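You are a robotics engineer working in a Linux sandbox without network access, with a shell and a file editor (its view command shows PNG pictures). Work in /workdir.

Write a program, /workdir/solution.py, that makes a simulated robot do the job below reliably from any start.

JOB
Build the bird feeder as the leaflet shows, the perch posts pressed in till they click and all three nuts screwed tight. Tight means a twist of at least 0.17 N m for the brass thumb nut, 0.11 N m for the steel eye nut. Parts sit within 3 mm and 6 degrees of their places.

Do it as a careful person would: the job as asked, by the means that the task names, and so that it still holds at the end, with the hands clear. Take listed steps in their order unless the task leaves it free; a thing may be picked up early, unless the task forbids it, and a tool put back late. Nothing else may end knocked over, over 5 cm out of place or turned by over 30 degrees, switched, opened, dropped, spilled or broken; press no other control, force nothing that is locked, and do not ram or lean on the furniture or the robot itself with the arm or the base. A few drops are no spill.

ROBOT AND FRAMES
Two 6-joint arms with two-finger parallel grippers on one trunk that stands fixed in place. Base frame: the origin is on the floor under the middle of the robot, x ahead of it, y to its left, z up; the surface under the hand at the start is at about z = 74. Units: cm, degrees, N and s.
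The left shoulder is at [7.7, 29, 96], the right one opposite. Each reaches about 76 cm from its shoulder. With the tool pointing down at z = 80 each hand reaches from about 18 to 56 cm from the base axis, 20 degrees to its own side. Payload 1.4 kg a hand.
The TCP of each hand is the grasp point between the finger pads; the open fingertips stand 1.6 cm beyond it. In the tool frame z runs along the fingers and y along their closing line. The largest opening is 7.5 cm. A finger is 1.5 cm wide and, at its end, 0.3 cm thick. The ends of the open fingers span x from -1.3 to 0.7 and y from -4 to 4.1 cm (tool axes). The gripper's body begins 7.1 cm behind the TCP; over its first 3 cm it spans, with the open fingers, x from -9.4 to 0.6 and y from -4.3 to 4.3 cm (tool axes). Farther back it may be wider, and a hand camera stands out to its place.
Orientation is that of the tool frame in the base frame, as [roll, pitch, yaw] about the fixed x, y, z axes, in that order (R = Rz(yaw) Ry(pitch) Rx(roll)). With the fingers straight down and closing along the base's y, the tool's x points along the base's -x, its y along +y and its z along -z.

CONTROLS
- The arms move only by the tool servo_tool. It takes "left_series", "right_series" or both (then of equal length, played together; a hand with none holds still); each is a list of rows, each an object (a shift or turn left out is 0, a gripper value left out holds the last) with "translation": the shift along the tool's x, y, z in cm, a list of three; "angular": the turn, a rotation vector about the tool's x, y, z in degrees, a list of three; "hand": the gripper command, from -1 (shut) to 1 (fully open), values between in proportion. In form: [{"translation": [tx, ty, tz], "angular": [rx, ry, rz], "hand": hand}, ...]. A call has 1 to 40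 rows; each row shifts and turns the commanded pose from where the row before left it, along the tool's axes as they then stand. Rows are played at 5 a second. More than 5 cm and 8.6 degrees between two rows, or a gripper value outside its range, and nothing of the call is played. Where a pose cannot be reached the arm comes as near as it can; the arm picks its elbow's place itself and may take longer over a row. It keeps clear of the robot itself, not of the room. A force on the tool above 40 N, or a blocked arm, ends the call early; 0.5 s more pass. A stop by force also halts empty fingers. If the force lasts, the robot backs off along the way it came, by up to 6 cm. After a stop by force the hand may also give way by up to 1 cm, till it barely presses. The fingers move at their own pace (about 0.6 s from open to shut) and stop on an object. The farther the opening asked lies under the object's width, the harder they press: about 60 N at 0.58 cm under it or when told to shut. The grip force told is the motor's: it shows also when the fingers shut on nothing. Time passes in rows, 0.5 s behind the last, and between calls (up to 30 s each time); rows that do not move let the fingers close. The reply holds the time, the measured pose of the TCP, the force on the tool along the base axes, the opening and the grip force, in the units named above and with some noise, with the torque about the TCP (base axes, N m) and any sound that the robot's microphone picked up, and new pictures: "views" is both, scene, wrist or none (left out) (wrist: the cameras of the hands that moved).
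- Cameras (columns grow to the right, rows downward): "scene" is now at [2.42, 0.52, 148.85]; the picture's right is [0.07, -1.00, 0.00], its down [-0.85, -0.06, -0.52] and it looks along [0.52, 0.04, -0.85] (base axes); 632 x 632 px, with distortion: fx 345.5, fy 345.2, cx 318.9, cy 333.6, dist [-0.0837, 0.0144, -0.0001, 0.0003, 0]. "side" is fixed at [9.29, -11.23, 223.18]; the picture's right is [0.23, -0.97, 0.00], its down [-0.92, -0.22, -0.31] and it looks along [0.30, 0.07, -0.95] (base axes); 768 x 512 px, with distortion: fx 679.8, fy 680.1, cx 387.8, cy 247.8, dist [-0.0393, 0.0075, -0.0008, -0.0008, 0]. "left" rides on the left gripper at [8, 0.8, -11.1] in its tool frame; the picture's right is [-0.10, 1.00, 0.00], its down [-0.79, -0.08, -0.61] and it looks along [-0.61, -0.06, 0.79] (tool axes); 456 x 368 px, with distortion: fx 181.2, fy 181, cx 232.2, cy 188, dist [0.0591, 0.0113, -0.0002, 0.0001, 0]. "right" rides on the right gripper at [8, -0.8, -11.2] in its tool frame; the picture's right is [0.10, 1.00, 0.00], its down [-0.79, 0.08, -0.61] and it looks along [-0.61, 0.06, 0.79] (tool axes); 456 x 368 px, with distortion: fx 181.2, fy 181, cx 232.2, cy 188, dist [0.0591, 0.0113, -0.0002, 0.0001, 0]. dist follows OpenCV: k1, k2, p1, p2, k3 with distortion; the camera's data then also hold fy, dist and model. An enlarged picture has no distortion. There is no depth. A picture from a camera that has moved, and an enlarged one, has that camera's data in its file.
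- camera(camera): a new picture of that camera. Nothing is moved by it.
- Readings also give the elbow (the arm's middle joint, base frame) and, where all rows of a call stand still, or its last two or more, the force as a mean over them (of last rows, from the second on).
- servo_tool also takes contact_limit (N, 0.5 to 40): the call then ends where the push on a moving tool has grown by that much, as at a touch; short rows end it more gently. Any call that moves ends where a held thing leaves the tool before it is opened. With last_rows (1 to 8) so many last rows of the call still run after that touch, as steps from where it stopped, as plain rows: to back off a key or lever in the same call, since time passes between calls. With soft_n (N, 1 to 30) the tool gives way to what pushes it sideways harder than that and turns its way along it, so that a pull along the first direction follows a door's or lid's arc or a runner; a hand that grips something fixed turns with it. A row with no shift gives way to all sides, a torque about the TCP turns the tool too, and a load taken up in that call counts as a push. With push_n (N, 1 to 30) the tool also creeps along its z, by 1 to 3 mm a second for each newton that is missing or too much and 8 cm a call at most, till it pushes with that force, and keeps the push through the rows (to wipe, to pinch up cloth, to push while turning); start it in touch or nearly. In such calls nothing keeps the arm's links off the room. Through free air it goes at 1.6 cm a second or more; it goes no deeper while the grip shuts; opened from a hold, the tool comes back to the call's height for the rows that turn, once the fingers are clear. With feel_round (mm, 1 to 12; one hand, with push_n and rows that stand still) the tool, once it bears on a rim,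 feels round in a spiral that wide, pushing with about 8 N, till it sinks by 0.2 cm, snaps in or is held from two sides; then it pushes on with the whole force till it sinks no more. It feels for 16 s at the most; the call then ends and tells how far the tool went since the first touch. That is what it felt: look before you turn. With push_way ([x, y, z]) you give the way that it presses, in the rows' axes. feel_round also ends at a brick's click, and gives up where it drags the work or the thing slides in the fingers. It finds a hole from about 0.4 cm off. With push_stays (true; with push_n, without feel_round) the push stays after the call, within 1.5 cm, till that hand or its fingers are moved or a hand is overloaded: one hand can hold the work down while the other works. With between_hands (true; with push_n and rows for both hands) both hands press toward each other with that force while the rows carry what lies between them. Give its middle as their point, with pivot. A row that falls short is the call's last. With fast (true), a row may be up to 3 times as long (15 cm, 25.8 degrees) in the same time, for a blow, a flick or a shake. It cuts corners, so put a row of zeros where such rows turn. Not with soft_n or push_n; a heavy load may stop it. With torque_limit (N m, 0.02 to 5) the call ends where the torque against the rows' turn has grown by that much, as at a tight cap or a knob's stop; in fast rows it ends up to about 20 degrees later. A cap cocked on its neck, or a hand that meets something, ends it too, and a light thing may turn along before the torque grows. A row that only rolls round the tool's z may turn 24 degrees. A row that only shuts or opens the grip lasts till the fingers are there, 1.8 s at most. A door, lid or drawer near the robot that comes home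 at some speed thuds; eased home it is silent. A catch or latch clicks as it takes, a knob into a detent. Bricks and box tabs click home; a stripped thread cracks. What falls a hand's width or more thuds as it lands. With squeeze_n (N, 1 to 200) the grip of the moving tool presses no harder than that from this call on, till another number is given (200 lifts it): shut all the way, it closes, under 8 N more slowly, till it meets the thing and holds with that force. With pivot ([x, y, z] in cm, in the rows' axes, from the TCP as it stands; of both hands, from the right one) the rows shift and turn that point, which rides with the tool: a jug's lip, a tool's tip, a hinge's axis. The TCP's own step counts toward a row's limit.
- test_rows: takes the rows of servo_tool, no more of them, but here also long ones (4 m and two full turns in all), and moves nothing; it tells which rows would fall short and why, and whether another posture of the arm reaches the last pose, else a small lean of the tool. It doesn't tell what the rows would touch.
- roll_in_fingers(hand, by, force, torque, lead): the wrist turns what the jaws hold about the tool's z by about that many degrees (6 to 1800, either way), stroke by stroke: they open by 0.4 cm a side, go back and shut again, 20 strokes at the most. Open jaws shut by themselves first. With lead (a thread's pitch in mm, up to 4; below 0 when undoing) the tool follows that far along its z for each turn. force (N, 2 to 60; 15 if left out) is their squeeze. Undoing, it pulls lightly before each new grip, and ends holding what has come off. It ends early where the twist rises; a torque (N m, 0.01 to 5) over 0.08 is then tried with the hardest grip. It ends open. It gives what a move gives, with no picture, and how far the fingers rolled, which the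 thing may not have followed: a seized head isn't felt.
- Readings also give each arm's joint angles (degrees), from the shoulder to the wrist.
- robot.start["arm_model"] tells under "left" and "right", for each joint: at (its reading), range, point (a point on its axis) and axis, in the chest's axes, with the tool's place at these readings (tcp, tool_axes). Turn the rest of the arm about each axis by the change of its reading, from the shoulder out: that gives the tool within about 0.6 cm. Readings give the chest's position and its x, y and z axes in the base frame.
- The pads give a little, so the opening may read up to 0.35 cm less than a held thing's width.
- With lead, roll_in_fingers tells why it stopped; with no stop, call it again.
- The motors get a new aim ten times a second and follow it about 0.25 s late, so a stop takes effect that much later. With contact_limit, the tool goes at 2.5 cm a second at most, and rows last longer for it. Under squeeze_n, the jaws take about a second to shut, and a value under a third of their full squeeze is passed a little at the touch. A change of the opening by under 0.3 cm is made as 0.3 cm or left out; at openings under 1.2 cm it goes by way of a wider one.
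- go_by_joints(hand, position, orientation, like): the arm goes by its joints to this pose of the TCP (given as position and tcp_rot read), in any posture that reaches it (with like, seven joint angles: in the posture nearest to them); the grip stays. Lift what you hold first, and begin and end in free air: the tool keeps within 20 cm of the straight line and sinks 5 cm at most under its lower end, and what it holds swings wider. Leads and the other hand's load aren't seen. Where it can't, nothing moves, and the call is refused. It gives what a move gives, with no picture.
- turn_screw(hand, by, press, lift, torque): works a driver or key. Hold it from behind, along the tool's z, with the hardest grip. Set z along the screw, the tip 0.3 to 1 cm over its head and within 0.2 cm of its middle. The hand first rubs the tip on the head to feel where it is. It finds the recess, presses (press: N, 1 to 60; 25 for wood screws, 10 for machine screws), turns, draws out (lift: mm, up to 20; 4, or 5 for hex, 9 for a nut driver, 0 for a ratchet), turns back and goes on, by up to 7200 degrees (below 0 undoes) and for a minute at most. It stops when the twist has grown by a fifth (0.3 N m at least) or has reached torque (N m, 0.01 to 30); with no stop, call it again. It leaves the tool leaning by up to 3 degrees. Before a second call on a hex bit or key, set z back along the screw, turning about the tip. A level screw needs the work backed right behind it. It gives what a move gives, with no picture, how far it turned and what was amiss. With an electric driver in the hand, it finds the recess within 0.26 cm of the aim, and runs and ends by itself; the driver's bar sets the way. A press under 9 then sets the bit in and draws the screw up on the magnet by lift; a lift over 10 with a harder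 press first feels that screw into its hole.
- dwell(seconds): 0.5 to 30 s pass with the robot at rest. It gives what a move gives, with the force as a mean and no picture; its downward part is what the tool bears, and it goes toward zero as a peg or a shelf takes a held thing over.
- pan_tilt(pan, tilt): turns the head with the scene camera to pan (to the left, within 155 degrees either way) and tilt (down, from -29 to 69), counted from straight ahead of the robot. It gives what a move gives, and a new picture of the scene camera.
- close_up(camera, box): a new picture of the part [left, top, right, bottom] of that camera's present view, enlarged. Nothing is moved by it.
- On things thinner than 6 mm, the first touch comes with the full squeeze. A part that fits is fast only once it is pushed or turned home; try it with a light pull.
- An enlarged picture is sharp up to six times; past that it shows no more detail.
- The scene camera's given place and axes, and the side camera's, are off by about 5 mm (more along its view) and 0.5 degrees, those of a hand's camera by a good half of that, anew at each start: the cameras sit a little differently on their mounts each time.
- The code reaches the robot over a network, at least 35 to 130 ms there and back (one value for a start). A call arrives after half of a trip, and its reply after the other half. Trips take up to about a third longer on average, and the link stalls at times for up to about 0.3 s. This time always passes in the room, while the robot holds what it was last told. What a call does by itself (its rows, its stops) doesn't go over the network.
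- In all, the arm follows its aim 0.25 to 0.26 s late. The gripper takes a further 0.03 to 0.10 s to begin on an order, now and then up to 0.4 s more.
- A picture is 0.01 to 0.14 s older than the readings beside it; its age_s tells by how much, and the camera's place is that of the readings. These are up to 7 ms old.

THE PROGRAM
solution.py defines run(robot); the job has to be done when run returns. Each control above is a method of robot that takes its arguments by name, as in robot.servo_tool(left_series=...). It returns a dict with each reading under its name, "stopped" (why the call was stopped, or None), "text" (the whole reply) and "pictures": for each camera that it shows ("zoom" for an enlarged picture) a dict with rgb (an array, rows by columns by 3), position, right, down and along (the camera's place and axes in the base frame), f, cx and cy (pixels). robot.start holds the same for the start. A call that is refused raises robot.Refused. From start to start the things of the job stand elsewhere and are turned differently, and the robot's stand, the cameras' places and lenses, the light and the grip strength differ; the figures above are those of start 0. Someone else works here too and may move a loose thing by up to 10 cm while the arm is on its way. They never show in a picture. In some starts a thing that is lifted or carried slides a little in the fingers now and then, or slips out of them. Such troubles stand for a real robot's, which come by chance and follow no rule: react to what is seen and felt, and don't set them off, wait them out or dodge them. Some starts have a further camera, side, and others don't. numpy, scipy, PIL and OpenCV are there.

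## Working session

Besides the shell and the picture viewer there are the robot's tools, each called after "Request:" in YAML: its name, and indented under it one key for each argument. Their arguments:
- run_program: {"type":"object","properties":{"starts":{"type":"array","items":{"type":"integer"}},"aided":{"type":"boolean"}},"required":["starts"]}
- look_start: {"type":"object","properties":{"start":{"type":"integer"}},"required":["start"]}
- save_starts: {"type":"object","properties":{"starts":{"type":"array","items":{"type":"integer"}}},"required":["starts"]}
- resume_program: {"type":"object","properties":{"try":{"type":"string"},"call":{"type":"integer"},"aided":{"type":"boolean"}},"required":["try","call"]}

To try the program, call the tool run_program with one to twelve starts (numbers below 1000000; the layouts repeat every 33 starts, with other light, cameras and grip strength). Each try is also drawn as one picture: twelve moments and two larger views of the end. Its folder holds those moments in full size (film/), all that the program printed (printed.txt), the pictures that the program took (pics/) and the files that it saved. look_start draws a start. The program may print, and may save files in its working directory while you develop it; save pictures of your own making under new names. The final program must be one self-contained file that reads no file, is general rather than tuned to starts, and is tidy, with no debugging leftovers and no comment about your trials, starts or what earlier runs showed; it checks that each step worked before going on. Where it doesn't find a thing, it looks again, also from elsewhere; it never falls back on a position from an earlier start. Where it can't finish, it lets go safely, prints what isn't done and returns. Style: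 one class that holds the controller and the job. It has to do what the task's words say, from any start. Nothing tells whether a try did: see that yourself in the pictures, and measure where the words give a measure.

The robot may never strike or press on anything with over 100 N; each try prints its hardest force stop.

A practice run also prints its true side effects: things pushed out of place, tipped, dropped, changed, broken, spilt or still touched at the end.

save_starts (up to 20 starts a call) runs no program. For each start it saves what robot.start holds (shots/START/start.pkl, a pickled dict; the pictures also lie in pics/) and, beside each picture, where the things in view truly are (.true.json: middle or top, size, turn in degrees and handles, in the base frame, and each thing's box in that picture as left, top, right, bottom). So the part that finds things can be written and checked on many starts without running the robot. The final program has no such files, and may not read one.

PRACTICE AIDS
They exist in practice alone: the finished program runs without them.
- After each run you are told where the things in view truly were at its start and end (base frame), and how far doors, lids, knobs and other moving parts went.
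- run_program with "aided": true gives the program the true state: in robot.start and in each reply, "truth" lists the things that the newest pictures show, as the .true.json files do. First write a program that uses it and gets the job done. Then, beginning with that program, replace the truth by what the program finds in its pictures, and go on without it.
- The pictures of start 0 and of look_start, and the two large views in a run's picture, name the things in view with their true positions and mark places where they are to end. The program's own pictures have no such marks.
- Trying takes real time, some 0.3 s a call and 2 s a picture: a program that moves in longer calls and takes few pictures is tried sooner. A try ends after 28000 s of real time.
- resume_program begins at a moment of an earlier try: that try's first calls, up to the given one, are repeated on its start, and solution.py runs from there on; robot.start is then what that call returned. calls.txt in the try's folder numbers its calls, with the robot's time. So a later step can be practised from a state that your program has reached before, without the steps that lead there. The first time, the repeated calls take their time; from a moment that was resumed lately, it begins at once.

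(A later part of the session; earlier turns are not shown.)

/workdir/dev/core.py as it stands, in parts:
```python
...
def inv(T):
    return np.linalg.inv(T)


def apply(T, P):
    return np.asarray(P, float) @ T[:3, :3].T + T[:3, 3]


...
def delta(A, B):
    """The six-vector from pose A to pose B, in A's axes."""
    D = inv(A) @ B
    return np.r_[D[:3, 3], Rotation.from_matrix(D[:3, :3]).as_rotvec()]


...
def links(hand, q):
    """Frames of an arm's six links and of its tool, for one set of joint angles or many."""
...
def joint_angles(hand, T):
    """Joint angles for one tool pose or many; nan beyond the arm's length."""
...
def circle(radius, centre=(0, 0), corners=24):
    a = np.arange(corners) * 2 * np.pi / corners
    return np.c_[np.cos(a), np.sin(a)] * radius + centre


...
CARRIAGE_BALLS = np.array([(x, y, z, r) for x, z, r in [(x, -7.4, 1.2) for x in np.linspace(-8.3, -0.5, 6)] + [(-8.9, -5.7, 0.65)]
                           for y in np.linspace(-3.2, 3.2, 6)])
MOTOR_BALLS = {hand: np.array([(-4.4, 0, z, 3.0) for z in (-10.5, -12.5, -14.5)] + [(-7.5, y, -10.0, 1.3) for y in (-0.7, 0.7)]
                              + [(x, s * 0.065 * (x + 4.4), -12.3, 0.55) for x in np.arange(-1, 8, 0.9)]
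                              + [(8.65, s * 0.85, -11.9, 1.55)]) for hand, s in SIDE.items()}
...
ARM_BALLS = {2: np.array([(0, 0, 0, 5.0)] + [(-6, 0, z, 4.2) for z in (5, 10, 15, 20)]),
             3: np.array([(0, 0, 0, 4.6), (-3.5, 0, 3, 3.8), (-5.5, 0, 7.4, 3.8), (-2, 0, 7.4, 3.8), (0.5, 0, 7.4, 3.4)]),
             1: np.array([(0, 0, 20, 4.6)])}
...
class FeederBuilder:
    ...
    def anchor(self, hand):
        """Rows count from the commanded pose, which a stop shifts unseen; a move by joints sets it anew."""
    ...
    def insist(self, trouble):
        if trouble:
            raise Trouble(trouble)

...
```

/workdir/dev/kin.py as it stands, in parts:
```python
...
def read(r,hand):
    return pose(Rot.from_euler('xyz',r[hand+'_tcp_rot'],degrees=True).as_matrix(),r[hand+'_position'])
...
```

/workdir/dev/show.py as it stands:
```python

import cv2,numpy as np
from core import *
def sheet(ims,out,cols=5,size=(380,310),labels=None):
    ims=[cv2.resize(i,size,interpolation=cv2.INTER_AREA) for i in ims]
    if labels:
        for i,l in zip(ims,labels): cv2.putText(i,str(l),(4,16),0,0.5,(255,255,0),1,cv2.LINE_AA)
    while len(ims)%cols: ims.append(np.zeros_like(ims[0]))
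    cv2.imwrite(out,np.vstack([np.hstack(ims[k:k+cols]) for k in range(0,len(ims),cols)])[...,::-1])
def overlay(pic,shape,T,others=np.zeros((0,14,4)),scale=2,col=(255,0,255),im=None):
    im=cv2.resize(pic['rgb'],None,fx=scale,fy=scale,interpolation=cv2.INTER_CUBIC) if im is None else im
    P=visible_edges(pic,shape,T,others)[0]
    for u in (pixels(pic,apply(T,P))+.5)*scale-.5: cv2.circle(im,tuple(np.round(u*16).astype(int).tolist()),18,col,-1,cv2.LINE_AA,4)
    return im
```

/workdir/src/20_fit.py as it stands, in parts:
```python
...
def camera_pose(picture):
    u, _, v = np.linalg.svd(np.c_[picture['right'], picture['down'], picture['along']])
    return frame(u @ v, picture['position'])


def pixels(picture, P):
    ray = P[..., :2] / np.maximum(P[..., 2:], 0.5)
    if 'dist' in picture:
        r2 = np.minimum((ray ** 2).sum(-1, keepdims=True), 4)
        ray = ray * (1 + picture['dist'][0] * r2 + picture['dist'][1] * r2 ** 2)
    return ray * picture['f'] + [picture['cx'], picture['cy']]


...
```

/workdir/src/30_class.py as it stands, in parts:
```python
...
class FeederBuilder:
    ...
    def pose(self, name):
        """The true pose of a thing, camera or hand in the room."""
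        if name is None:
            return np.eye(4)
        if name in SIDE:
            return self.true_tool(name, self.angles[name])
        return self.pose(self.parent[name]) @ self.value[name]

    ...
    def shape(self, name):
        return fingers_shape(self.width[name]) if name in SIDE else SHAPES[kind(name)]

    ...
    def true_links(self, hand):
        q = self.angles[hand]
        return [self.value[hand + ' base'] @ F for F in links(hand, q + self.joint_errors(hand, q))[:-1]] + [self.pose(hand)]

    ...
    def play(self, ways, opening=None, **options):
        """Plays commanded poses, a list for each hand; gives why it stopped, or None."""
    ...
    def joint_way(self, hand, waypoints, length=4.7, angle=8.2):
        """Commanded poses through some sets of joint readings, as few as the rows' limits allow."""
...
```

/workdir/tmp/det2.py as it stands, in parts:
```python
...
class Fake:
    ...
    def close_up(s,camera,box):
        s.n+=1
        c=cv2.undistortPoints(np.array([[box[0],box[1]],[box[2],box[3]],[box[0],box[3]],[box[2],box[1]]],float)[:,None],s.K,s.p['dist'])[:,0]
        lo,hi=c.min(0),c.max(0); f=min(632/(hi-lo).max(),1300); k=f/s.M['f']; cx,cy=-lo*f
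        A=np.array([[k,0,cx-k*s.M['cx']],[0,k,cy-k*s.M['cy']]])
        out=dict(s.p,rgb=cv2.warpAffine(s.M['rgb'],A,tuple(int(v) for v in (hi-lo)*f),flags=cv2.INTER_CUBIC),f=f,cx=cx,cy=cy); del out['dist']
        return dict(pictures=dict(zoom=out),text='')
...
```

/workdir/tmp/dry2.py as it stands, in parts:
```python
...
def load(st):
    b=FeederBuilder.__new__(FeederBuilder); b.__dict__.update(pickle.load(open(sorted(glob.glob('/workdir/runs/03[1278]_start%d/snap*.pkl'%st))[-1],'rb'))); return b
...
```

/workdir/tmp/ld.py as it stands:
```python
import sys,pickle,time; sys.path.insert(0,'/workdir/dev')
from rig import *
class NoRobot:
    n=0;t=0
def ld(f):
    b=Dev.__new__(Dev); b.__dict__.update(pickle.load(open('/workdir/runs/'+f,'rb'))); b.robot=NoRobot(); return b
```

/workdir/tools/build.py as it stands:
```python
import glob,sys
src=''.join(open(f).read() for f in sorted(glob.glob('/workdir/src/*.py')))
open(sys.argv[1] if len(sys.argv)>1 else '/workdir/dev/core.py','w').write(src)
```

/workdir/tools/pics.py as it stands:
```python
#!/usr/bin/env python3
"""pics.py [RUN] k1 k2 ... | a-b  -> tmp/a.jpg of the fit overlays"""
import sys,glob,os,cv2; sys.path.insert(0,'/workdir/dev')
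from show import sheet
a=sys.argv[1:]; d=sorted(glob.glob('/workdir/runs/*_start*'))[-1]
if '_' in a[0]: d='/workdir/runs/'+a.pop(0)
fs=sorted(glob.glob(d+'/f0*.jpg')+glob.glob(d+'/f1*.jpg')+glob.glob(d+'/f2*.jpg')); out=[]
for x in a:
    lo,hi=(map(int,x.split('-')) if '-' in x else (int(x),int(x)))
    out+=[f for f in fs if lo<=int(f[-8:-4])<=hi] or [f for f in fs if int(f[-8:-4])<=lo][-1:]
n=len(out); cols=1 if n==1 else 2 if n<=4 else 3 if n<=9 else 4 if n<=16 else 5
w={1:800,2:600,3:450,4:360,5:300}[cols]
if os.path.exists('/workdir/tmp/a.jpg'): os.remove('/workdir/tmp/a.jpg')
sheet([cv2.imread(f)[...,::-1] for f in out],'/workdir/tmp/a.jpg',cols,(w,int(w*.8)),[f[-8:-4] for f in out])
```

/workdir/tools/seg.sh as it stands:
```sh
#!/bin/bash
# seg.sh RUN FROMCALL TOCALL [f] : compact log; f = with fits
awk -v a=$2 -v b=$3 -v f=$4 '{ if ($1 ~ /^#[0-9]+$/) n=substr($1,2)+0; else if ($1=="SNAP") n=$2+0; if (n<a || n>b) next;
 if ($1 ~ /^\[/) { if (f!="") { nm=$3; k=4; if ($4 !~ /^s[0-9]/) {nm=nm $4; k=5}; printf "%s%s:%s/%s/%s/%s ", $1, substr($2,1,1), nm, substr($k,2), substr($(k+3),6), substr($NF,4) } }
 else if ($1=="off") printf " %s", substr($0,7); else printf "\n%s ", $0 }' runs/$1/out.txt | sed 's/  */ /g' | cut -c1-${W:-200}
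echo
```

```bash
cd /workdir && ls runs/041_start54/film runs/041_start54/pics | head -30; cat runs/041_start54/printed.txt | tail -5; awk '$1>=893 && $1<=968' runs/041_start54/moves.txt | cut -c1-200; sed -n 75,135p src/00_head.py
```

```text
runs/041_start54/film:
00_0s.png
01_32s.png
02_77s.png
03_127s.png
04_181s.png
05_253s.png
06_401s.png
07_558s.png
08_731s.png
09_860s.png
10_1005s.png
11_1158s.png

runs/041_start54/pics:
000_left.json
000_left.png
000_right.json
000_right.png
000_scene.json
000_scene.png
000_side.json
000_side.png
002_scene.json
002_scene.png
003_zoom.json
003_zoom.png
004_zoom.json
004_zoom.png
005_zoom.json
893 1053.8 (1.0) go_by_joints {'hand': 'left', 'position': [66.05, 48.98, 90.89], 'like': [-20.7, 65.9, 0.0, 26.2, 61.1, 92.4, 107.5], 'orientation': [-153.69999999999996, -5.700000000000002, -52.5999
894 1059.5 (4.7) servo_tool {} rows[20] l p[-7.76, 49.93, 94.28] F[-0.9, 2.5, 0.6] M[0.01, -0.02, 0.04] w4.86 f0.0
904 1071.5 (7.5) servo_tool {} rows[27] l p[62.59, 47.25, 80.08] F[-5.0, -1.0, 4.8] M[0.05, 0.0, 0.06] w0.0 f34.6
907 1072.9 (1.1) servo_tool {} rows[1] l p[62.53, 47.17, 79.99] F[0.7, 1.1, 5.2] M[-0.01, -0.03, 0.01] w1.19 f0.1
908 1074.6 (1.3) servo_tool {} rows[5] l p[62.41, 46.99, 83.54] F[-1.0, -1.2, -0.2] M[-0.01, -0.04, 0.03] w1.19 f0.0
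909 1079.3 (3.6) servo_tool {} rows[34] l p[10.82, 53.52, 99.73] F[1.0, 0.3, -1.0] M[0.12, -0.05, 0.0] w1.19 f0.0
910 1080.2 (0.6) servo_tool {} rows[2] l p[10.87, 53.57, 99.78] F[-0.4, -0.5, -1.4] M[0.19, -0.03, -0.03] w1.19 f0.0
911 1081.0 (0.6) go_by_joints {'hand': 'left', 'position': [10.87, 53.57, 99.78], 'like': [-71.1, 2.7, 0.0, 98.1, 85.2, 87.0, -62.5], 'orientation': [-173.2, -0.19999999999998755, -171.3]} rows[0] l p
912 1084.7 (3.0) servo_tool {} rows[15] l p[-5.56, 50.19, 88.87] F[-0.7, 0.1, 0.9] M[0.01, 0.0, -0.01] w1.19 f0.0
922 1097.0 (7.1) servo_tool {} rows[30] l p[68.72, 47.84, 86.63] F[-5.4, -1.7, 4.1] M[-0.05, 0.05, 0.01] w0.0 f0.0
926 1098.5 (1.1) servo_tool {} rows[1] l p[70.9, 47.97, 85.62] F[-6.2, -1.3, 10.6] M[-0.15, 0.01, -0.01] w0.0 f0.0
928 1099.6 (1.1) servo_tool {} rows[1] l p[70.36, 47.62, 83.59] F[-4.5, 0.0, 2.7] M[0.01, -0.06, 0.08] w0.0 f0.1
929 1100.4 (0.8) servo_tool {} rows[1] l p[70.27, 47.4, 83.66] F[3.8, 0.6, 6.0] M[-0.05, 0.01, -0.03] w0.0 f0.1
930 1101.6 (1.2) servo_tool {} rows[3] l p[70.73, 47.52, 83.65] F[-4.3, -0.9, 4.0] M[-0.02, -0.05, 0.04] w0.0 f0.1
931 1102.7 (1.1) servo_tool {} rows[2] l p[70.63, 47.52, 83.53] F[1.6, -0.3, 9.3] M[-0.09, 0.0, -0.03] w0.0 f0.1
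932 1106.5 (2.9) servo_tool {} rows[16] l p[63.82, 46.64, 82.03] F[2.7, 0.1, -0.6] M[0.0, -0.02, 0.01] w0.0 f0.1
933 1107.9 (1.1) servo_tool {} rows[4] l p[63.81, 46.62, 84.86] F[3.5, 0.3, -0.4] M[0.02, 0.0, 0.05] w0.0 f0.1
934 1115.7 (5.5) servo_tool {} rows[32] l p[-5.6, 49.94, 89.48] F[0.1, 0.0, 1.0] M[-0.03, -0.01, -0.04] w0.0 f0.1
944 1127.6 (7.6) servo_tool {} rows[27] l p[69.6, 48.22, 86.03] F[-2.8, -1.5, 0.7] M[-0.02, -0.01, 0.01] w0.0 f0.1
947 1129.0 (1.0) servo_tool {} rows[2] l p[71.21, 48.44, 83.39] F[-3.2, -0.6, 0.7] M[0.0, -0.01, 0.01] w0.0 f0.0
949 1130.6 (1.7) servo_tool {} rows[4] l p[71.52, 48.24, 82.85] F[2.5, 0.7, 1.4] M[-0.06, 0.04, -0.01] w0.0 f0.1
950 1131.8 (1.4) servo_tool {} rows[3] l p[71.56, 48.3, 82.72] F[0.7, 0.7, 2.6] M[-0.02, 0.03, -0.02] w0.0 f0.0
951 1133.0 (1.1) servo_tool {} rows[3] l p[71.65, 48.32, 82.62] F[-0.5, -0.1, 1.8] M[-0.03, -0.01, -0.03] w0.0 f0.1
952 1134.2 (1.2) servo_tool {} rows[3] l p[71.82, 48.38, 82.54] F[3.2, 1.6, 1.1] M[-0.06, 0.02, 0.0] w0.0 f0.1
953 1135.4 (1.1) servo_tool {} rows[3] l p[71.81, 48.38, 82.39] F[-0.9, 0.0, 3.6] M[-0.02, 0.07, 0.01] w0.0 f0.1
954 1136.7 (1.3) servo_tool {} rows[3] l p[71.93, 48.47, 82.24] F[0.1, 0.3, 3.2] M[-0.02, 0.14, 0.02] w0.0 f0.1
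955 1140.6 (4.5) servo_tool {} rows[16] l p[66.33, 48.37, 82.45] F[-0.5, -0.3, 2.5] M[-0.05, 0.05, 0.01] w0.0 f0.0
956 1142.1 (1.3) servo_tool {} rows[4] l p[65.55, 48.07, 84.08] F[1.0, -0.7, -0.9] M[0.01, -0.01, -0.01] w0.0 f0.0
957 1148.1 (4.7) servo_tool {} rows[25] l p[-5.7, 49.87, 88.79] F[-1.0, 0.5, 0.0] M[0.0, -0.01, 0.0] w0.0 f0.0
967 1158.0 (5.8) servo_tool {} rows[18] l p[65.34, 47.51, 90.66] F[-5.3, -0.7, 11.4] M[0.11, -0.13, -0.03] w5.36 f0.1
    return np.r_[D[:3, 3], Rotation.from_matrix(D[:3, :3]).as_rotvec()]


def apart(A, B):
    """Distance and angle between two poses."""
    d = delta(A, B)
    return np.linalg.norm(d[:3]), np.linalg.norm(d[3:]) / DEG


def adjoint(T):
    R = T[:3, :3]
    return np.block([[R, np.cross(T[:3, 3], R.T).T], [np.zeros((3, 3)), R]])


def spread(place, angle):
    """Covariance of a six-vector from its standard deviations (one or three each)."""
    return np.diag(np.r_[np.ones(3) * place, np.ones(3) * angle * DEG] ** 2)


def level_spread(T, middle, place, yaw, height=0.04, lean=0.3):
    """Covariance, in its own axes, of a thing at T that may slide and turn on a level surface."""
    A = adjoint(frame(T[:3, :3].T, middle))
    return A @ spread((place, place, height), (lean, lean, yaw)) @ A.T


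def heading(v):
    return np.arctan2(v[1], v[0]) / DEG


def tilt(T):
    return np.arccos(np.clip(T[2, 2], -1, 1)) / DEG


def straight(A, B, length=4.0, angle=7.0):
    """Poses on the straight way from A (left out) to B."""
    far, turned = apart(A, B)
    n = max(1, int(np.ceil(max(far / length, turned / angle))))
    d = delta(A, B)
    return [A @ step(d * k / n) for k in range(1, n + 1)]


def nearest_on(line, T):
    """The pose on a line of poses that is nearest to T."""
    dense = [line[0]] + [P for A, B in zip(line, line[1:]) for P in straight(A, B, 0.02, 0.3)]
    return min(dense, key=lambda P: np.linalg.norm(P[:3, 3] - T[:3, 3]) + np.linalg.norm(P[:3, :3] - T[:3, :3]))


def rows(start, way):
    """The servo's rows that lead through some poses."""
    steps = [delta(A, B) for A, B in zip([start] + list(way), way)]
    return [dict(translation=d[:3].tolist(), angular=(d[3:] / DEG).tolist()) for d in steps]


# ---------------------------------------------------------------- the arm

def links(hand, q):
    """Frames of an arm's six links and of its tool, for one set of joint angles or many."""
    q, s = np.asarray(q, float), SIDE[hand]
    F = [shift(6, 30 * s, 96) @ turn(2, -s * q[..., 0])]
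    F.append(F[-1] @ shift(2, 0, 0) @ turn(1, q[..., 1]))
    F.append(F[-1] @ shift(0, 0, 26.4) @ turn(1, q[..., 2]))
```

```bash
cd /workdir && python3 -c "
import cv2,numpy as np
d='runs/041_start54/'
a=cv2.imread(d+'pics/000_side.png'); b=cv2.imread(d+'film/11_1158s.png'); c=cv2.imread(d+'pics/002_scene.png'); print(a.shape,b.shape,c.shape)
h=560
f=lambda x:cv2.resize(x,(int(x.shape[1]*h/x.shape[0]),h))
cv2.imwrite('tmp/a.jpg',np.hstack([f(b),f(c)]))"; ls runs/041_start54/ | grep -v "^f0\|snap" | head -20; ls runs/041* -d
```

```text
(512, 768, 3) (400, 640, 3) (632, 632, 3)
calls.txt
film
film.png
moves.txt
out.txt
pics
printed.txt
solution.py
survey116.jpg
survey218.jpg
survey33.jpg
survey890.jpg
survey903.jpg
survey921.jpg
survey943.jpg
survey966.jpg
runs/041_start53
runs/041_start54
runs/041_start55
runs/041_start56
runs/041_start57
runs/041_start59
```

View /workdir/tmp/a.jpg

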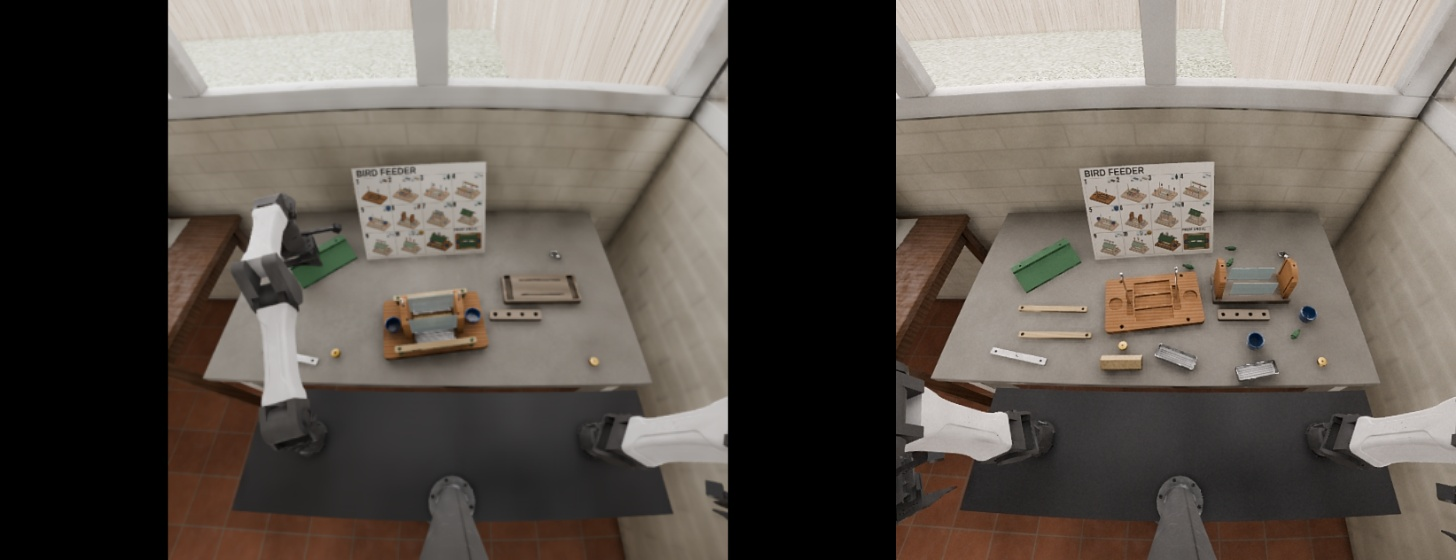

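```bash
cd /workdir && python3 tools/pics.py 041_start54 692 694 695 696 697 699; python3 - <<'EOF'
exec(open('/workdir/tmp/ld.py').read())
for n in (868,878,891,906,909,967):
    b=ld('041_start54/snap%04d.pkl'%n); r=b.reply
    print(n,r['left_position'],r['left_tcp_rot'],r['left_joint angles'],b.angles['left'],b.pose('roof')[:3,3],b.value['left joints'],r['left_force'])
EOF
```

```text
868 [-5.79, 49.89, 89.35] [-179.9, 5.2, -60.0] [-120.7, -0.8, 0.0, 124.8, 50.8, 89.8, -0.7] [-120.65   -0.77  124.75   50.82   89.84   -0.65] [61.92 47.47 73.93] [-0.27  0.23 -0.18  7.03 -1.94 -0.22  0.    0.05  0.08  0.35  1.5   0.  ] [-0.1, 0.6, 0.3]
878 [62.04, 48.71, 82.33] [-165.3, 0.1, -50.8] [-21.2, 69.1, 0.0, 34.2, 62.7, 94.6, 107.4] [-21.22  68.96  34.51  62.55  94.58 107.4 ] [62.71 47.59 73.9 ] [-0.26  0.22 -0.18  7.04 -1.93 -0.21  0.    0.05  0.08  0.35  1.49  0.  ] [0.5, 0.0, -2.4]
891 [65.7, 48.85, 89.31] [-154.6, -5.4, -52.5] [-20.7, 64.0, 0.0, 33.2, 57.0, 92.5, 107.4] [-20.71  64.03  33.    57.14  92.44 107.45] [65.25 47.44 73.9 ] [-0.26  0.25 -0.2   7.04 -1.93 -0.21  0.    0.05  0.08  0.35  1.49  0.  ] [-3.8, -1.7, -0.5]
906 [62.59, 47.25, 80.08] [158.1, -0.6, 91.5] [-13.9, 60.5, 0.0, 58.5, 39.4, 85.9, -101.8] [ -14.14   60.51   58.69   39.17   85.97 -102.01] [66.59 46.88 73.87] [-0.25  0.14 -0.31  7.07 -1.93 -0.38  0.    0.05  0.09  0.5   1.31  0.  ] [-5.0, -1.0, 4.8]
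909 [10.82, 53.52, 99.73] [-173.1, -0.3, -171.3] [-71.1, 2.7, 0.0, 98.3, 85.2, 87.1, -62.6] [-71.14   2.76  98.27  85.23  87.08 -62.58] [66.59 46.88 73.87] [-0.25  0.14 -0.31  7.07 -1.93 -0.38  0.    0.05  0.09  0.5   1.31  0.  ] [1.0, 0.3, -1.0]
967 [65.34, 47.51, 90.66] [-152.3, 5.4, -62.6] [-18.0, 63.1, 0.0, 30.6, 59.5, 99.1, 95.9] [-18.    63.22  30.4   59.6   99.1   95.9 ] [64.08 46.36 73.81] [-0.22  0.22 -0.36  7.08 -1.96 -0.4   0.    0.04  0.1   0.48  1.27  0.  ] [-5.3, -0.7, 11.4]
```

View /workdir/tmp/a.jpg

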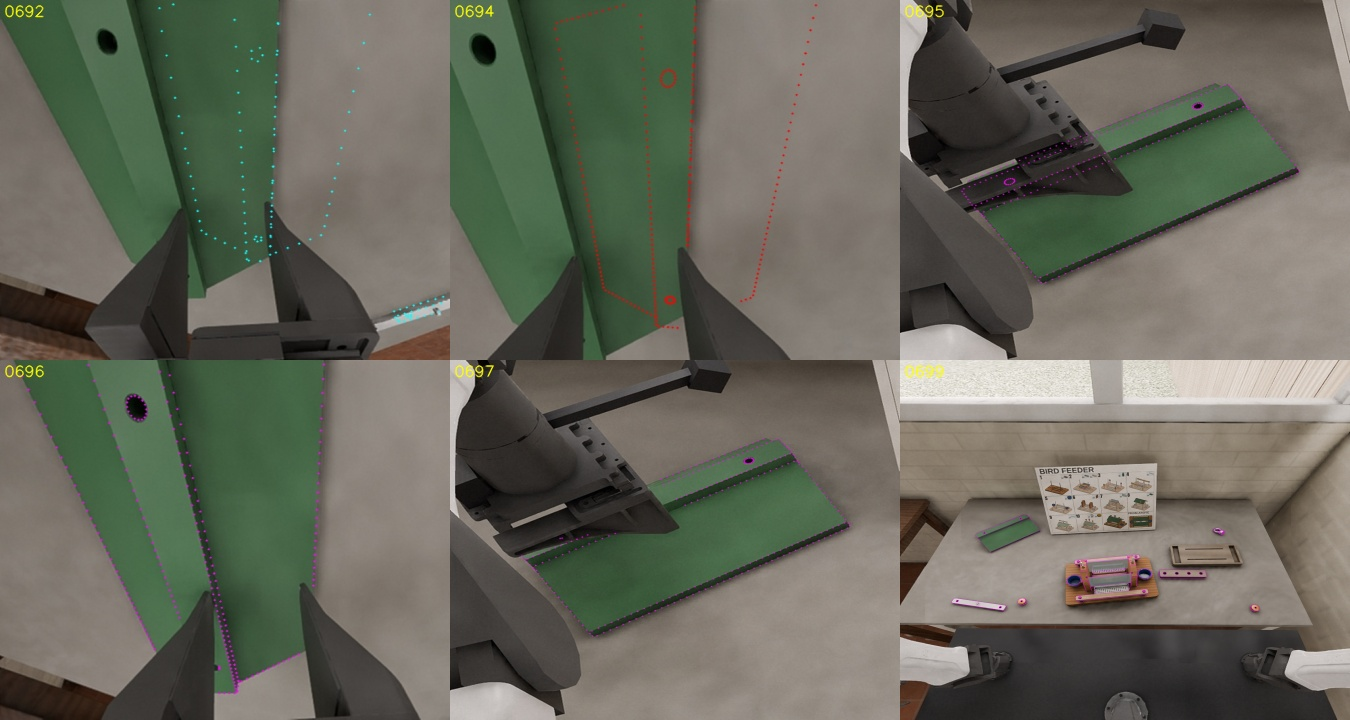

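```bash
cd /workdir && W=700 tools/seg.sh 041_start54 903 960 f | sed 's/\[[0-9]*\]s:\(floor\|end.\|rack\|pane.\|rail.\|holder\|wedge\|cup.\|post.\|thumb.\|pan.\|bar\|eye\|rod.\|leaflet\)[^ ]* //g' | grep -v "^missing\|^ *$" | cut -c1-330; python3 - <<'EOF'
exec(open('/workdir/tmp/ld.py').read())
for f in sorted(glob.glob('/workdir/runs/041_start54/snap*.pkl'))[::3]:
    b=ld(f[14:]); print(f[-8:-4],b.value['left joints'],delta(np.eye(4),b.value['left base'])*[1,1,1,57,57,57], np.sqrt(np.diag(b.cov)[b.index['left joints']])[:6])
EOF
```

```text
#903 1060s MOVE roof left fit cost 6.2 w2.4 tilt 5 slant 15 to [38.72 5.21 83.88] grasp at [-0.01 0. 6.4 ] 
#903 1060s rake roof left 2.459898071802776 [-5.98 -0.48 0. ] 24.00000000000003 [744]l:ALL/0.29/0.88/16 [745]l:ALL/0.64/2.37/25 [746]l:roof/0.81/1.23/7 
#906 1072s SETBACK the left arm is too short for a pose [('install', 2937), ('make_way', 2862), ('rake', 2820), ('glide', 1341), ('commanded', 1336)] 
SNAP 906 setback t=1072 wall 1892 cpu 142 {'servo_tool': 1208, 'pan_tilt': 2, 'close_up': 535, 'go_by_joints': 2} 
#909 1079s SETBACK out of reach [('recover', 2962), ('take_stock', 1521), ('park', 2122), ('go', 2098), ('insist', 2112)] 
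SNAP 909 setback t=1079 wall 1898 cpu 143 {'servo_tool': 1214, 'pan_tilt': 2, 'close_up': 535, 'go_by_joints': 2} [748]s:roof/0.79/1.70/8 
#921 1085s MOVE roof left fit cost 8.7 w2.4 tilt 50 slant 15 to [38.72 5.22 83.88] grasp at [-0.8 0. 6.14] 
#921 1085s rake roof left 4.386075725009688 [-6. -0.18 0. ] 32.0 [770]l:ALL/0.18/1.06/16 [771]l:ALL/0.18/1.03/4 [772]l:roof/0.65/3.03/121 [773]s:roof/0.71/0.37/79 [774]l:roof/0.14/0.75/19 
#931 1103s pressed [0.08 0.07 0.3 ] [1.6, -0.3, 9.3] 
#932 1106s raked None [2.7, 0.1, -0.6] [776]s:roof/0.78/6.90/9 
#943 1116s MOVE roof left fit cost 8.6 w2.4 tilt 45 slant 30 to [38.73 5.23 83.89] grasp at [-0.71 0. 6.21] 
#943 1116s rake roof left 4.485190204197455 [-6. -0.11 0. ] 42.5 [798]l:ALL/0.69/0.38/4 [799]l:roof/0.72/0.19/2 [800]l:roof/0.65/0.27/13 
#950 1132s pressed [ 0.03 -0.09 0.03] [0.7, 0.7, 2.6] 
#951 1133s pressed [ 0.13 -0.07 -0.08] [-0.5, -0.1, 1.8] 
#952 1134s pressed [ 0.32 0. -0.2 ] [3.2, 1.6, 1.1] 
#953 1135s pressed [ 0.32 0. -0.35] [-0.9, 0.0, 3.6] 
#954 1137s pressed [ 0.46 0.09 -0.53] [0.1, 0.3, 3.2] 
#955 1141s raked None [-0.5, -0.3, 2.5] [802]s:roof/0.80/0.93/1 
0043 [-0.03  0.41 -0.75  4.52 -1.93  0.31  0.    0.01  0.35  0.64  0.9   0.  ] [ 1.7  -0.06  0.5  -0.13  0.36  0.03] [0.66 0.75 1.09 1.52 0.72 0.96]
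0143 [-0.13 -0.   -0.37  6.04 -2.42  0.25  0.    0.02  0.13  0.72  1.03 -0.  ] [ 2.94  0.46 -0.25  0.27 -0.14  0.13] [0.53 0.55 0.48 0.42 0.31 0.36]
0240 [-0.28  0.56 -0.26  6.22 -1.94 -0.02  0.    0.03  0.13  0.58  1.26  0.  ] [ 3.85 -1.29  0.02 -0.57 -0.68  0.27] [0.52 0.43 0.29 0.3  0.17 0.22]
0338 [-0.24  0.69 -0.4   6.73 -1.92 -0.18  0.    0.02  0.12  0.33  1.45  0.  ] [ 3.94 -1.35 -0.04 -0.66 -0.7   0.24] [0.51 0.38 0.24 0.21 0.12 0.17]
0439 [-0.25  0.41 -0.4   6.96 -1.95 -0.16  0.    0.03  0.11  0.3   1.34  0.  ] [ 4.03 -1.28 -0.17 -0.66 -0.74  0.24] [0.51 0.35 0.22 0.18 0.11 0.16]
0542 [-0.26  0.35 -0.23  6.94 -1.95 -0.18  0.    0.04  0.1   0.32  1.49  0.  ] [ 4.21 -1.46 -0.14 -0.74 -0.8   0.26] [0.51 0.31 0.2  0.16 0.09 0.15]
0662 [-0.26  0.23 -0.18  7.04 -1.93 -0.22  0.    0.05  0.08  0.34  1.48  0.  ] [ 4.25 -1.54 -0.18 -0.78 -0.82  0.26] [0.51 0.28 0.18 0.15 0.08 0.14]
0816 [-0.27  0.23 -0.18  7.04 -1.94 -0.22  0.    0.05  0.08  0.35  1.49  0.  ] [ 4.25 -1.54 -0.17 -0.79 -0.82  0.27] [0.51 0.28 0.18 0.15 0.08 0.14]
0891 [-0.26  0.25 -0.2   7.04 -1.93 -0.21  0.    0.05  0.08  0.35  1.49  0.  ] [ 4.27 -1.49 -0.18 -0.78 -0.84  0.26] [0.51 0.28 0.18 0.15 0.08 0.14]
0967 [-0.22  0.22 -0.36  7.08 -1.96 -0.4   0.    0.04  0.1   0.48  1.27  0.  ] [ 4.17 -1.28 -0.23 -0.65 -0.76  0.22] [0.51 0.27 0.17 0.15 0.07 0.13]
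```

```bash
cd /workdir && ls runs/041_start54/pics | grep "^87[0-9]\|^90[45]\|^92[3-5]\|^94[56]" | tr '\n' ' '; cat runs/041_start54/pics/871_zoom.json; echo; cat runs/041_start54/pics/873_zoom.json; echo; grep -n "ARM_PIECES\|ARM_BALLS\|^CARRIAGE\|^MOTOR\|ROBOT_BOXES" -A2 src/15_gripper.py | cut -c1-200 | head -50
```

```text
871_zoom.json 871_zoom.png 872_zoom.json 872_zoom.png 873_zoom.json 873_zoom.png 875_zoom.json 875_zoom.png 876_zoom.json 876_zoom.png 878_zoom.json 878_zoom.png 904_zoom.json 904_zoom.png 905_zoom.json 905_zoom.png 925_zoom.json 925_zoom.png {"position": [47.95, -15.9, 91.7], "right": [0.98, 0.1341, -0.147], "down": [0.1773, -0.2522, 0.9514], "along": [0.0905, -0.9583, -0.2709], "f": 243.4, "cx": 228.2, "cy": 238.3, "age_s": 0.051}
{"position": [2.48, 0.01, 148.89], "right": [0.0007, -1.0, 0.0], "down": [-0.8478, -0.0006, -0.5303], "along": [0.5303, 0.0003, -0.8478], "f": 1786.5, "cx": -315.0, "cy": 352.3, "age_s": 0.031}
6:CARRIAGE = box((-9.4, 0.7), (-6.4, 6.4), (-8.8, -5.6))
7-FINGER_CORNERS = np.array([(x, y, z) for z, back, thick in FINGER for x in (FINGER_FRONT, back) for y in (0, thick)])
8-FINGER_SOLIDS = {s: np.array([hull(np.array([(x, s * y, z) for z, back, thick in FINGER[k:k + 3]
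--
45:CARRIAGE_BALLS = np.array([(x, y, z, r) for x, z, r in [(x, -7.4, 1.2) for x in np.linspace(-8.3, -0.5, 6)] + [(-8.9, -5.7, 0.65)]
46-                           for y in np.linspace(-3.2, 3.2, 6)])
47:MOTOR_BALLS = {hand: np.array([(-4.4, 0, z, 3.0) for z in (-10.5, -12.5, -14.5)] + [(-7.5, y, -10.0, 1.3) for y in (-0.7, 0.7)]
48-                              + [(x, s * 0.065 * (x + 4.4), -12.3, 0.55) for x in np.arange(-1, 8, 0.9)]
49-                              + [(8.65, s * 0.85, -11.9, 1.55)]) for hand, s in SIDE.items()}
--
58:ARM_BALLS = {2: np.array([(0, 0, 0, 5.0)] + [(-6, 0, z, 4.2) for z in (5, 10, 15, 20)]),
59-             3: np.array([(0, 0, 0, 4.6), (-3.5, 0, 3, 3.8), (-5.5, 0, 7.4, 3.8), (-2, 0, 7.4, 3.8), (0.5, 0, 7.4, 3.4)]),
60-             1: np.array([(0, 0, 20, 4.6)])}
--
72:ARM_PIECES = {hand: [(link, corners, hull(corners)) for link, corners in arm_pieces(s)] for hand, s in SIDE.items()}
73-PLATE = box((-20, 16.2), (-45, 45), (79.5, 86.2))    # the arms' mounting plate
74-PLATE_SOLID = np.array([hull(PLATE)])
--
76:ROBOT_BOXES = [PLATE + [0.6, 0, 0], box((-20, 6), (-9, 9), (86, 160))] + [box((0, 12), (24 * s, 36 * s), (86, 101)) for s in (1, -1)]
77:ROBOT_BOXES += [box((-50, 120), (68 * s, 90 * s), (0, 200)) for s in (1, -1)]    # the arms stay over the table
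78-ARM_BOXES = {1: box((-6, 6), (-6.5, 6.5), (-6, 33)), 2: box((-11.5, 5), (-6, 6), (-6, 30)), 3: box((-10, 5), (-5, 5), (-5, 12))}
79-HAND_BOX = box((-9.5, 10.3), (-6.5, 6.5), (-17, 1.6))
--
91:    solids = list(gripper_solids(width)) + [solid for link, _, solid in ARM_PIECES[hand] if link == 6]
92-    return [(apply(T, HAND_BOX).min(0), apply(T, HAND_BOX).max(0), moved_solids(T, solid)) for solid in solids]
93-
```

```bash
cd /workdir && cat > tmp/look54.py <<'EOF'
exec(open('/workdir/tmp/ld.py').read())
from show import *
import json
d='/workdir/runs/041_start54/pics/'
fs=sorted(glob.glob(d+'*_zoom.json'),key=lambda f:int(f.split('/')[-1].split('_')[0]))
b=ld('041_start54/snap0868.pkl'); ims=[]
last=None
for f in fs:
    j=json.load(open(f)); k=int(f.split('/')[-1].split('_')[0])
    if k<860: continue
    if j['position'][2]<140 and j['position'][1]>20:
        last=camera_pose(j)@inv(b.mount['left']); print(k,last[:3,3],joint_angles('left',last),j['age_s']); lk=k
    elif last is not None and k==lk+1 and j['f']>1000:
        j['rgb']=cv2.imread(f[:-4]+'png')[...,::-1].copy(); b.angles['left']=joint_angles('left',last)
        V=inv(b.pose('scene')); im=j['rgb'].copy(); F=b.true_links('left')
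        for link,balls in list(ARM_BALLS.items())+[(6,MOTOR_BALLS['left']),(6,CARRIAGE_BALLS)]:
            for x in balls:
                C=apply(V@F[link],x[:3]); u=pixels(j,C); cv2.circle(im,tuple(u.astype(int).tolist()),int(x[3]*j['f']/C[2]),(255,255,0),1)
        ims.append(im)
print(len(ims)); sheet(ims[:4],'/workdir/tmp/a.jpg',2,(560,560))
EOF
python3 tmp/look54.py
```

```text
925 [62.56 49.33 88.19] [-21.33  67.23  25.58  69.5   95.57 106.82] 0.026
926 [62.83 49.42 88.77] [-21.34  66.94  25.17  69.2   95.47 106.81] 0.028
929 [61.32 48.58 83.24] [-21.31  67.1   35.82  63.97  94.82 106.79] 0.053
960 [62.55 47.45 80.02] [ -14.13   60.55   58.64   39.2    85.97 -102.02] 0.038
961 [62.54 47.45 80.03] [ -14.14   60.51   58.69   39.17   85.97 -102.01] 0.05
978 [68.53 47.97 86.19] [ -8.54  64.17  48.03  29.14 104.76 -87.08] 0.043
979 [68.5  47.86 86.  ] [ -8.56  64.18  48.22  29.19 104.33 -87.1 ] 0.022
982 [70.95 48.18 85.9 ] [ -8.27  70.73  38.07  28.83 105.4  -87.14] 0.037
1001 [69.6  48.22 85.88] [-14.8   59.14  58.41  12.94  82.14 -56.95] 0.036
1002 [69.59 48.24 85.88] [-14.82  59.14  58.41  12.94  82.14 -56.95] 0.033
1004 [71.2  48.53 83.31] [-14.7   65.98  51.41  12.6   82.13 -56.97] 0.048
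3
```

View /workdir/tmp/a.jpg

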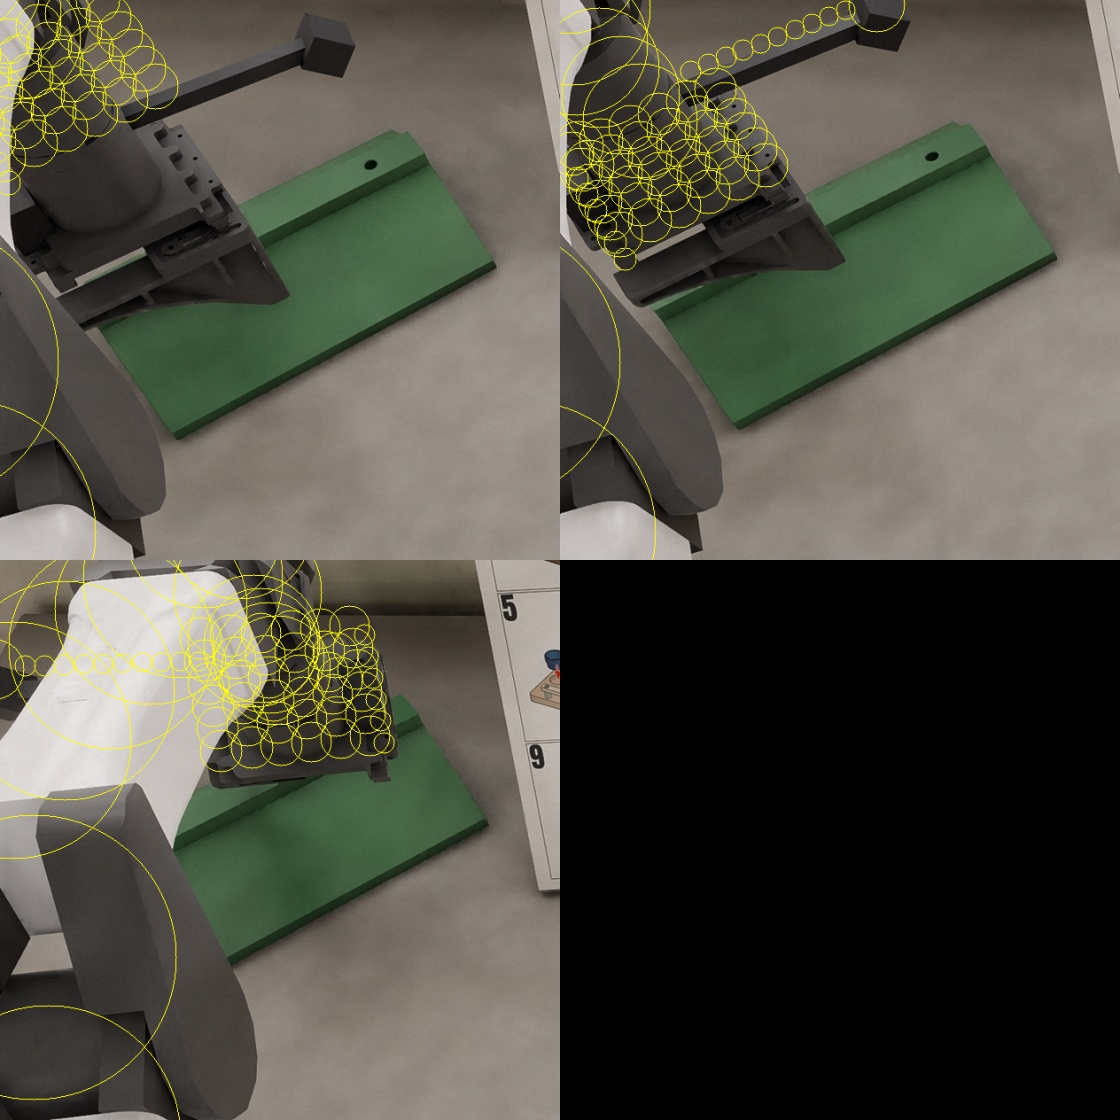

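```bash
cd /workdir && cat tools/mk.py; cat > tmp/body.py <<'EOF'
b.insist(b.play({h: b.joint_way(h, [PARK]) for h in SIDE}))
def sample_(h,n=14):
    out=[]
    for k in range(n):
        p=b.robot.close_up(camera=h,box=[200,160,240,190])['pictures']['zoom']; T=camera_pose(p)@inv(b.mount[h]); out.append(T[2,3])
    return np.round(out,2)
def slow(h,goal,js,ease):
    q=joint_angles(h,b.command[h]); way=[]
    for T in b.joint_way(h,[goal]):
        q2=joint_angles(h,T); n=int(np.ceil(np.abs(q2-q)[:3].max()/js)); way+=list(links(h,np.linspace(q,q2,n+1)[1:])[-1]); q=q2
    if ease:
        q0=joint_angles(h,way[-3]); way=way[:-2]+list(links(h,q0+(goal-q0)*np.array([.4,.7,.9,1])[:,None])[-1])
    return way
for goal in (np.array([-21.3,63,25.2,73,95.5,106.8]),np.array([-8.5,60,48,33,104,-87.])):
  for js,ease in ((99,0),(6,0),(6,1)):
    way=slow('left',goal,js,ease); Q=np.array([joint_angles('left',T) for T in way]); print('last steps',np.diff(Q,axis=0)[-4:,:4].round(0).tolist())
    t=b.robot.t; st=b.play({'left':way}); print(js,ease,len(way),st,'t',round(b.robot.t-t,1),b.reply['left_position'],b.reply['left_force'],links('left',goal)[-1][:3,3]); t=b.robot.t; print(sample_('left'),round(b.robot.t-t,1))
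    b.anchor('left'); print('back',b.play({'left':slow('left',PARK,6,0)})); b.anchor('left')
EOF
python3 tools/mk.py - 0 "$(cat tmp/body.py)"; cat solution.py | head -12
```

```text
#!/usr/bin/env python3
"""mk.py RUN CALL 'body' -> writes a dev solution.py"""
import sys,subprocess,textwrap
snap='' if sys.argv[1]=='-' else ",'/workdir/runs/%s/snap%04d.pkl'"%(sys.argv[1],int(sys.argv[2]))
open('/workdir/solution.py','w').write('''import sys; sys.path.insert(0,'/workdir/dev')
from rig import *
def run(robot):
    b=boot(robot%s)
    def do(*names):
        for n in names:
            while n not in b.seat:
                m=b.plan(n); print(say(m)); b.carry_out(m); b.snap(n)
    try:
%s
    except Exception: print(traceback.format_exc())
'''%(snap,textwrap.indent(sys.argv[3],' '*8)))
subprocess.run(['python3','/workdir/tools/build.py'],cwd='/workdir')
import sys; sys.path.insert(0,'/workdir/dev')
from rig import *
def run(robot):
    b=boot(robot)
    def do(*names):
        for n in names:
            while n not in b.seat:
                m=b.plan(n); print(say(m)); b.carry_out(m); b.snap(n)
    try:
        b.insist(b.play({h: b.joint_way(h, [PARK]) for h in SIDE}))
        def sample_(h,n=14):
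            out=[]
```

Request:
run_program:
  starts: [54,55]

```text
start 54: the program ran to its end; ended at 82 s after 100 calls; force stops 2, the hardest at 40 N; side effects: none; picture: runs/042_start54/film.png
truly, at the start (base frame, cm): feeder floor middle [46.8, 8.6, 82.5], turned 98.0 degrees; seed wedge middle [26.5, 16.3, 75.8], turned -88.0 degrees; steel seed pan middle [28.4, 1.2, 74.9], turned -111.0 degrees; blue water cup middle [41.7, -39.4, 75.5], turned 176.0 degrees; perch rail middle [43.9, 40.7, 74.5], turned -91.0 degrees; hopper end middle [51.6, -12.1, 80.8], turned -89.0 degrees; clear hopper pane middle [49.0, -22.7, 78.4], turned -89.0 degrees; steel seed pan middle [24.5, -21.2, 74.9], turned 100.0 degrees; blue water cup middle [32.9, -21.6, 75.5], turned -115.0 degrees; perch rail middle [34.9, 37.8, 74.5], turned -90.0 degrees; hopper end middle [51.9, -33.3, 80.8], turned 91.0 degrees; clear hopper pane middle [54.6, -22.6, 78.4], turned -89.0 degrees; green feeder roof middle [62.1, 47.9, 76.7], turned -51.0 degrees; hanger bar middle [28.0, 47.3, 74.8], turned 80.0 degrees; green perch post middle [35.6, -34.7, 74.8], turned -45.0 degrees; green perch post middle [60.9, -2.6, 74.8], turned 71.0 degrees
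truly, at the end (base frame, cm): feeder floor middle [46.8, 8.6, 82.5], turned 98.0 degrees; seed wedge middle [26.5, 16.3, 75.8], turned -88.0 degrees; steel seed pan middle [28.4, 1.2, 74.9], turned -111.0 degrees; blue water cup middle [41.7, -39.4, 75.5], turned 176.0 degrees; perch rail middle [43.9, 40.7, 74.5], turned -91.0 degrees; hopper end middle [51.6, -12.1, 80.8], turned -89.0 degrees; clear hopper pane middle [49.0, -22.7, 78.4], turned -89.0 degrees; steel seed pan middle [24.5, -21.2, 74.9], turned 100.0 degrees; blue water cup middle [32.9, -21.6, 75.5], turned -115.0 degrees; perch rail middle [34.9, 37.8, 74.5], turned -90.0 degrees; hopper end middle [51.9, -33.3, 80.8], turned 91.0 degrees; clear hopper pane middle [54.6, -22.6, 78.4], turned -89.0 degrees; green feeder roof middle [62.1, 47.9, 76.7], turned -51.0 degrees; hanger bar middle [28.0, 47.3, 74.8], turned 80.0 degrees; green perch post middle [35.6, -34.7, 74.8], turned -45.0 degrees; green perch post middle [60.9, -2.6, 74.8], turned 71.0 degrees

start 55: the program ran to its end; ended at 82 s after 97 calls; force stops 0; side effects: none; picture: runs/042_start55/film.png
truly, at the start (base frame, cm): feeder floor middle [46.9, 1.1, 82.5], turned -93.0 degrees; seed wedge middle [30.6, 5.7, 75.8], turned -119.0 degrees; steel seed pan middle [32.9, -11.4, 74.9], turned -92.0 degrees; blue water cup middle [68.0, -49.4, 75.5], turned -91.0 degrees; perch rail middle [37.3, 34.1, 74.5], turned -88.0 degrees; hopper end middle [55.7, -24.4, 80.8], turned -90.0 degrees; clear hopper pane middle [52.9, -35.0, 78.4], turned -90.0 degrees; steel seed pan middle [35.7, -25.3, 74.9], turned -92.0 degrees; blue water cup middle [40.0, -46.3, 75.5], turned 171.0 degrees; perch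 rail middle [42.0, 29.7, 74.5], turned -90.0 degrees; hopper end middle [55.7, -45.6, 80.8], turned 90.0 degrees; clear hopper pane middle [58.5, -35.0, 78.4], turned -90.0 degrees; green feeder roof middle [56.9, 38.7, 76.7], turned 178.0 degrees; hanger bar middle [32.5, 26.5, 74.8], turned -88.0 degrees; green perch post middle [62.7, -8.7, 74.8], turned -128.0 degrees; green perch post middle [39.2, -56.7, 74.8], turned -82.0 degrees
truly, at the end (base frame, cm): feeder floor middle [46.9, 1.1, 82.5], turned -93.0 degrees; seed wedge middle [30.6, 5.7, 75.8], turned -119.0 degrees; steel seed pan middle [32.9, -11.4, 74.9], turned -92.0 degrees; blue water cup middle [68.0, -49.4, 75.5], turned -91.0 degrees; perch rail middle [37.3, 34.1, 74.5], turned -88.0 degrees; hopper end middle [55.7, -24.4, 80.8], turned -90.0 degrees; clear hopper pane middle [52.9, -35.0, 78.4], turned -90.0 degrees; steel seed pan middle [35.7, -25.3, 74.9], turned -92.0 degrees; blue water cup middle [40.0, -46.3, 75.5], turned 171.0 degrees; perch rail middle [42.0, 29.7, 74.5], turned -90.0 degrees; hopper end middle [55.7, -45.6, 80.8], turned 90.0 degrees; clear hopper pane middle [58.5, -35.0, 78.4], turned -90.0 degrees; green feeder roof middle [56.9, 38.7, 76.7], turned 178.0 degrees; hanger bar middle [32.5, 26.5, 74.8], turned -88.0 degrees; green perch post middle [62.7, -8.7, 74.8], turned -128.0 degrees; green perch post middle [39.2, -56.7, 74.8], turned -82.0 degrees
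```

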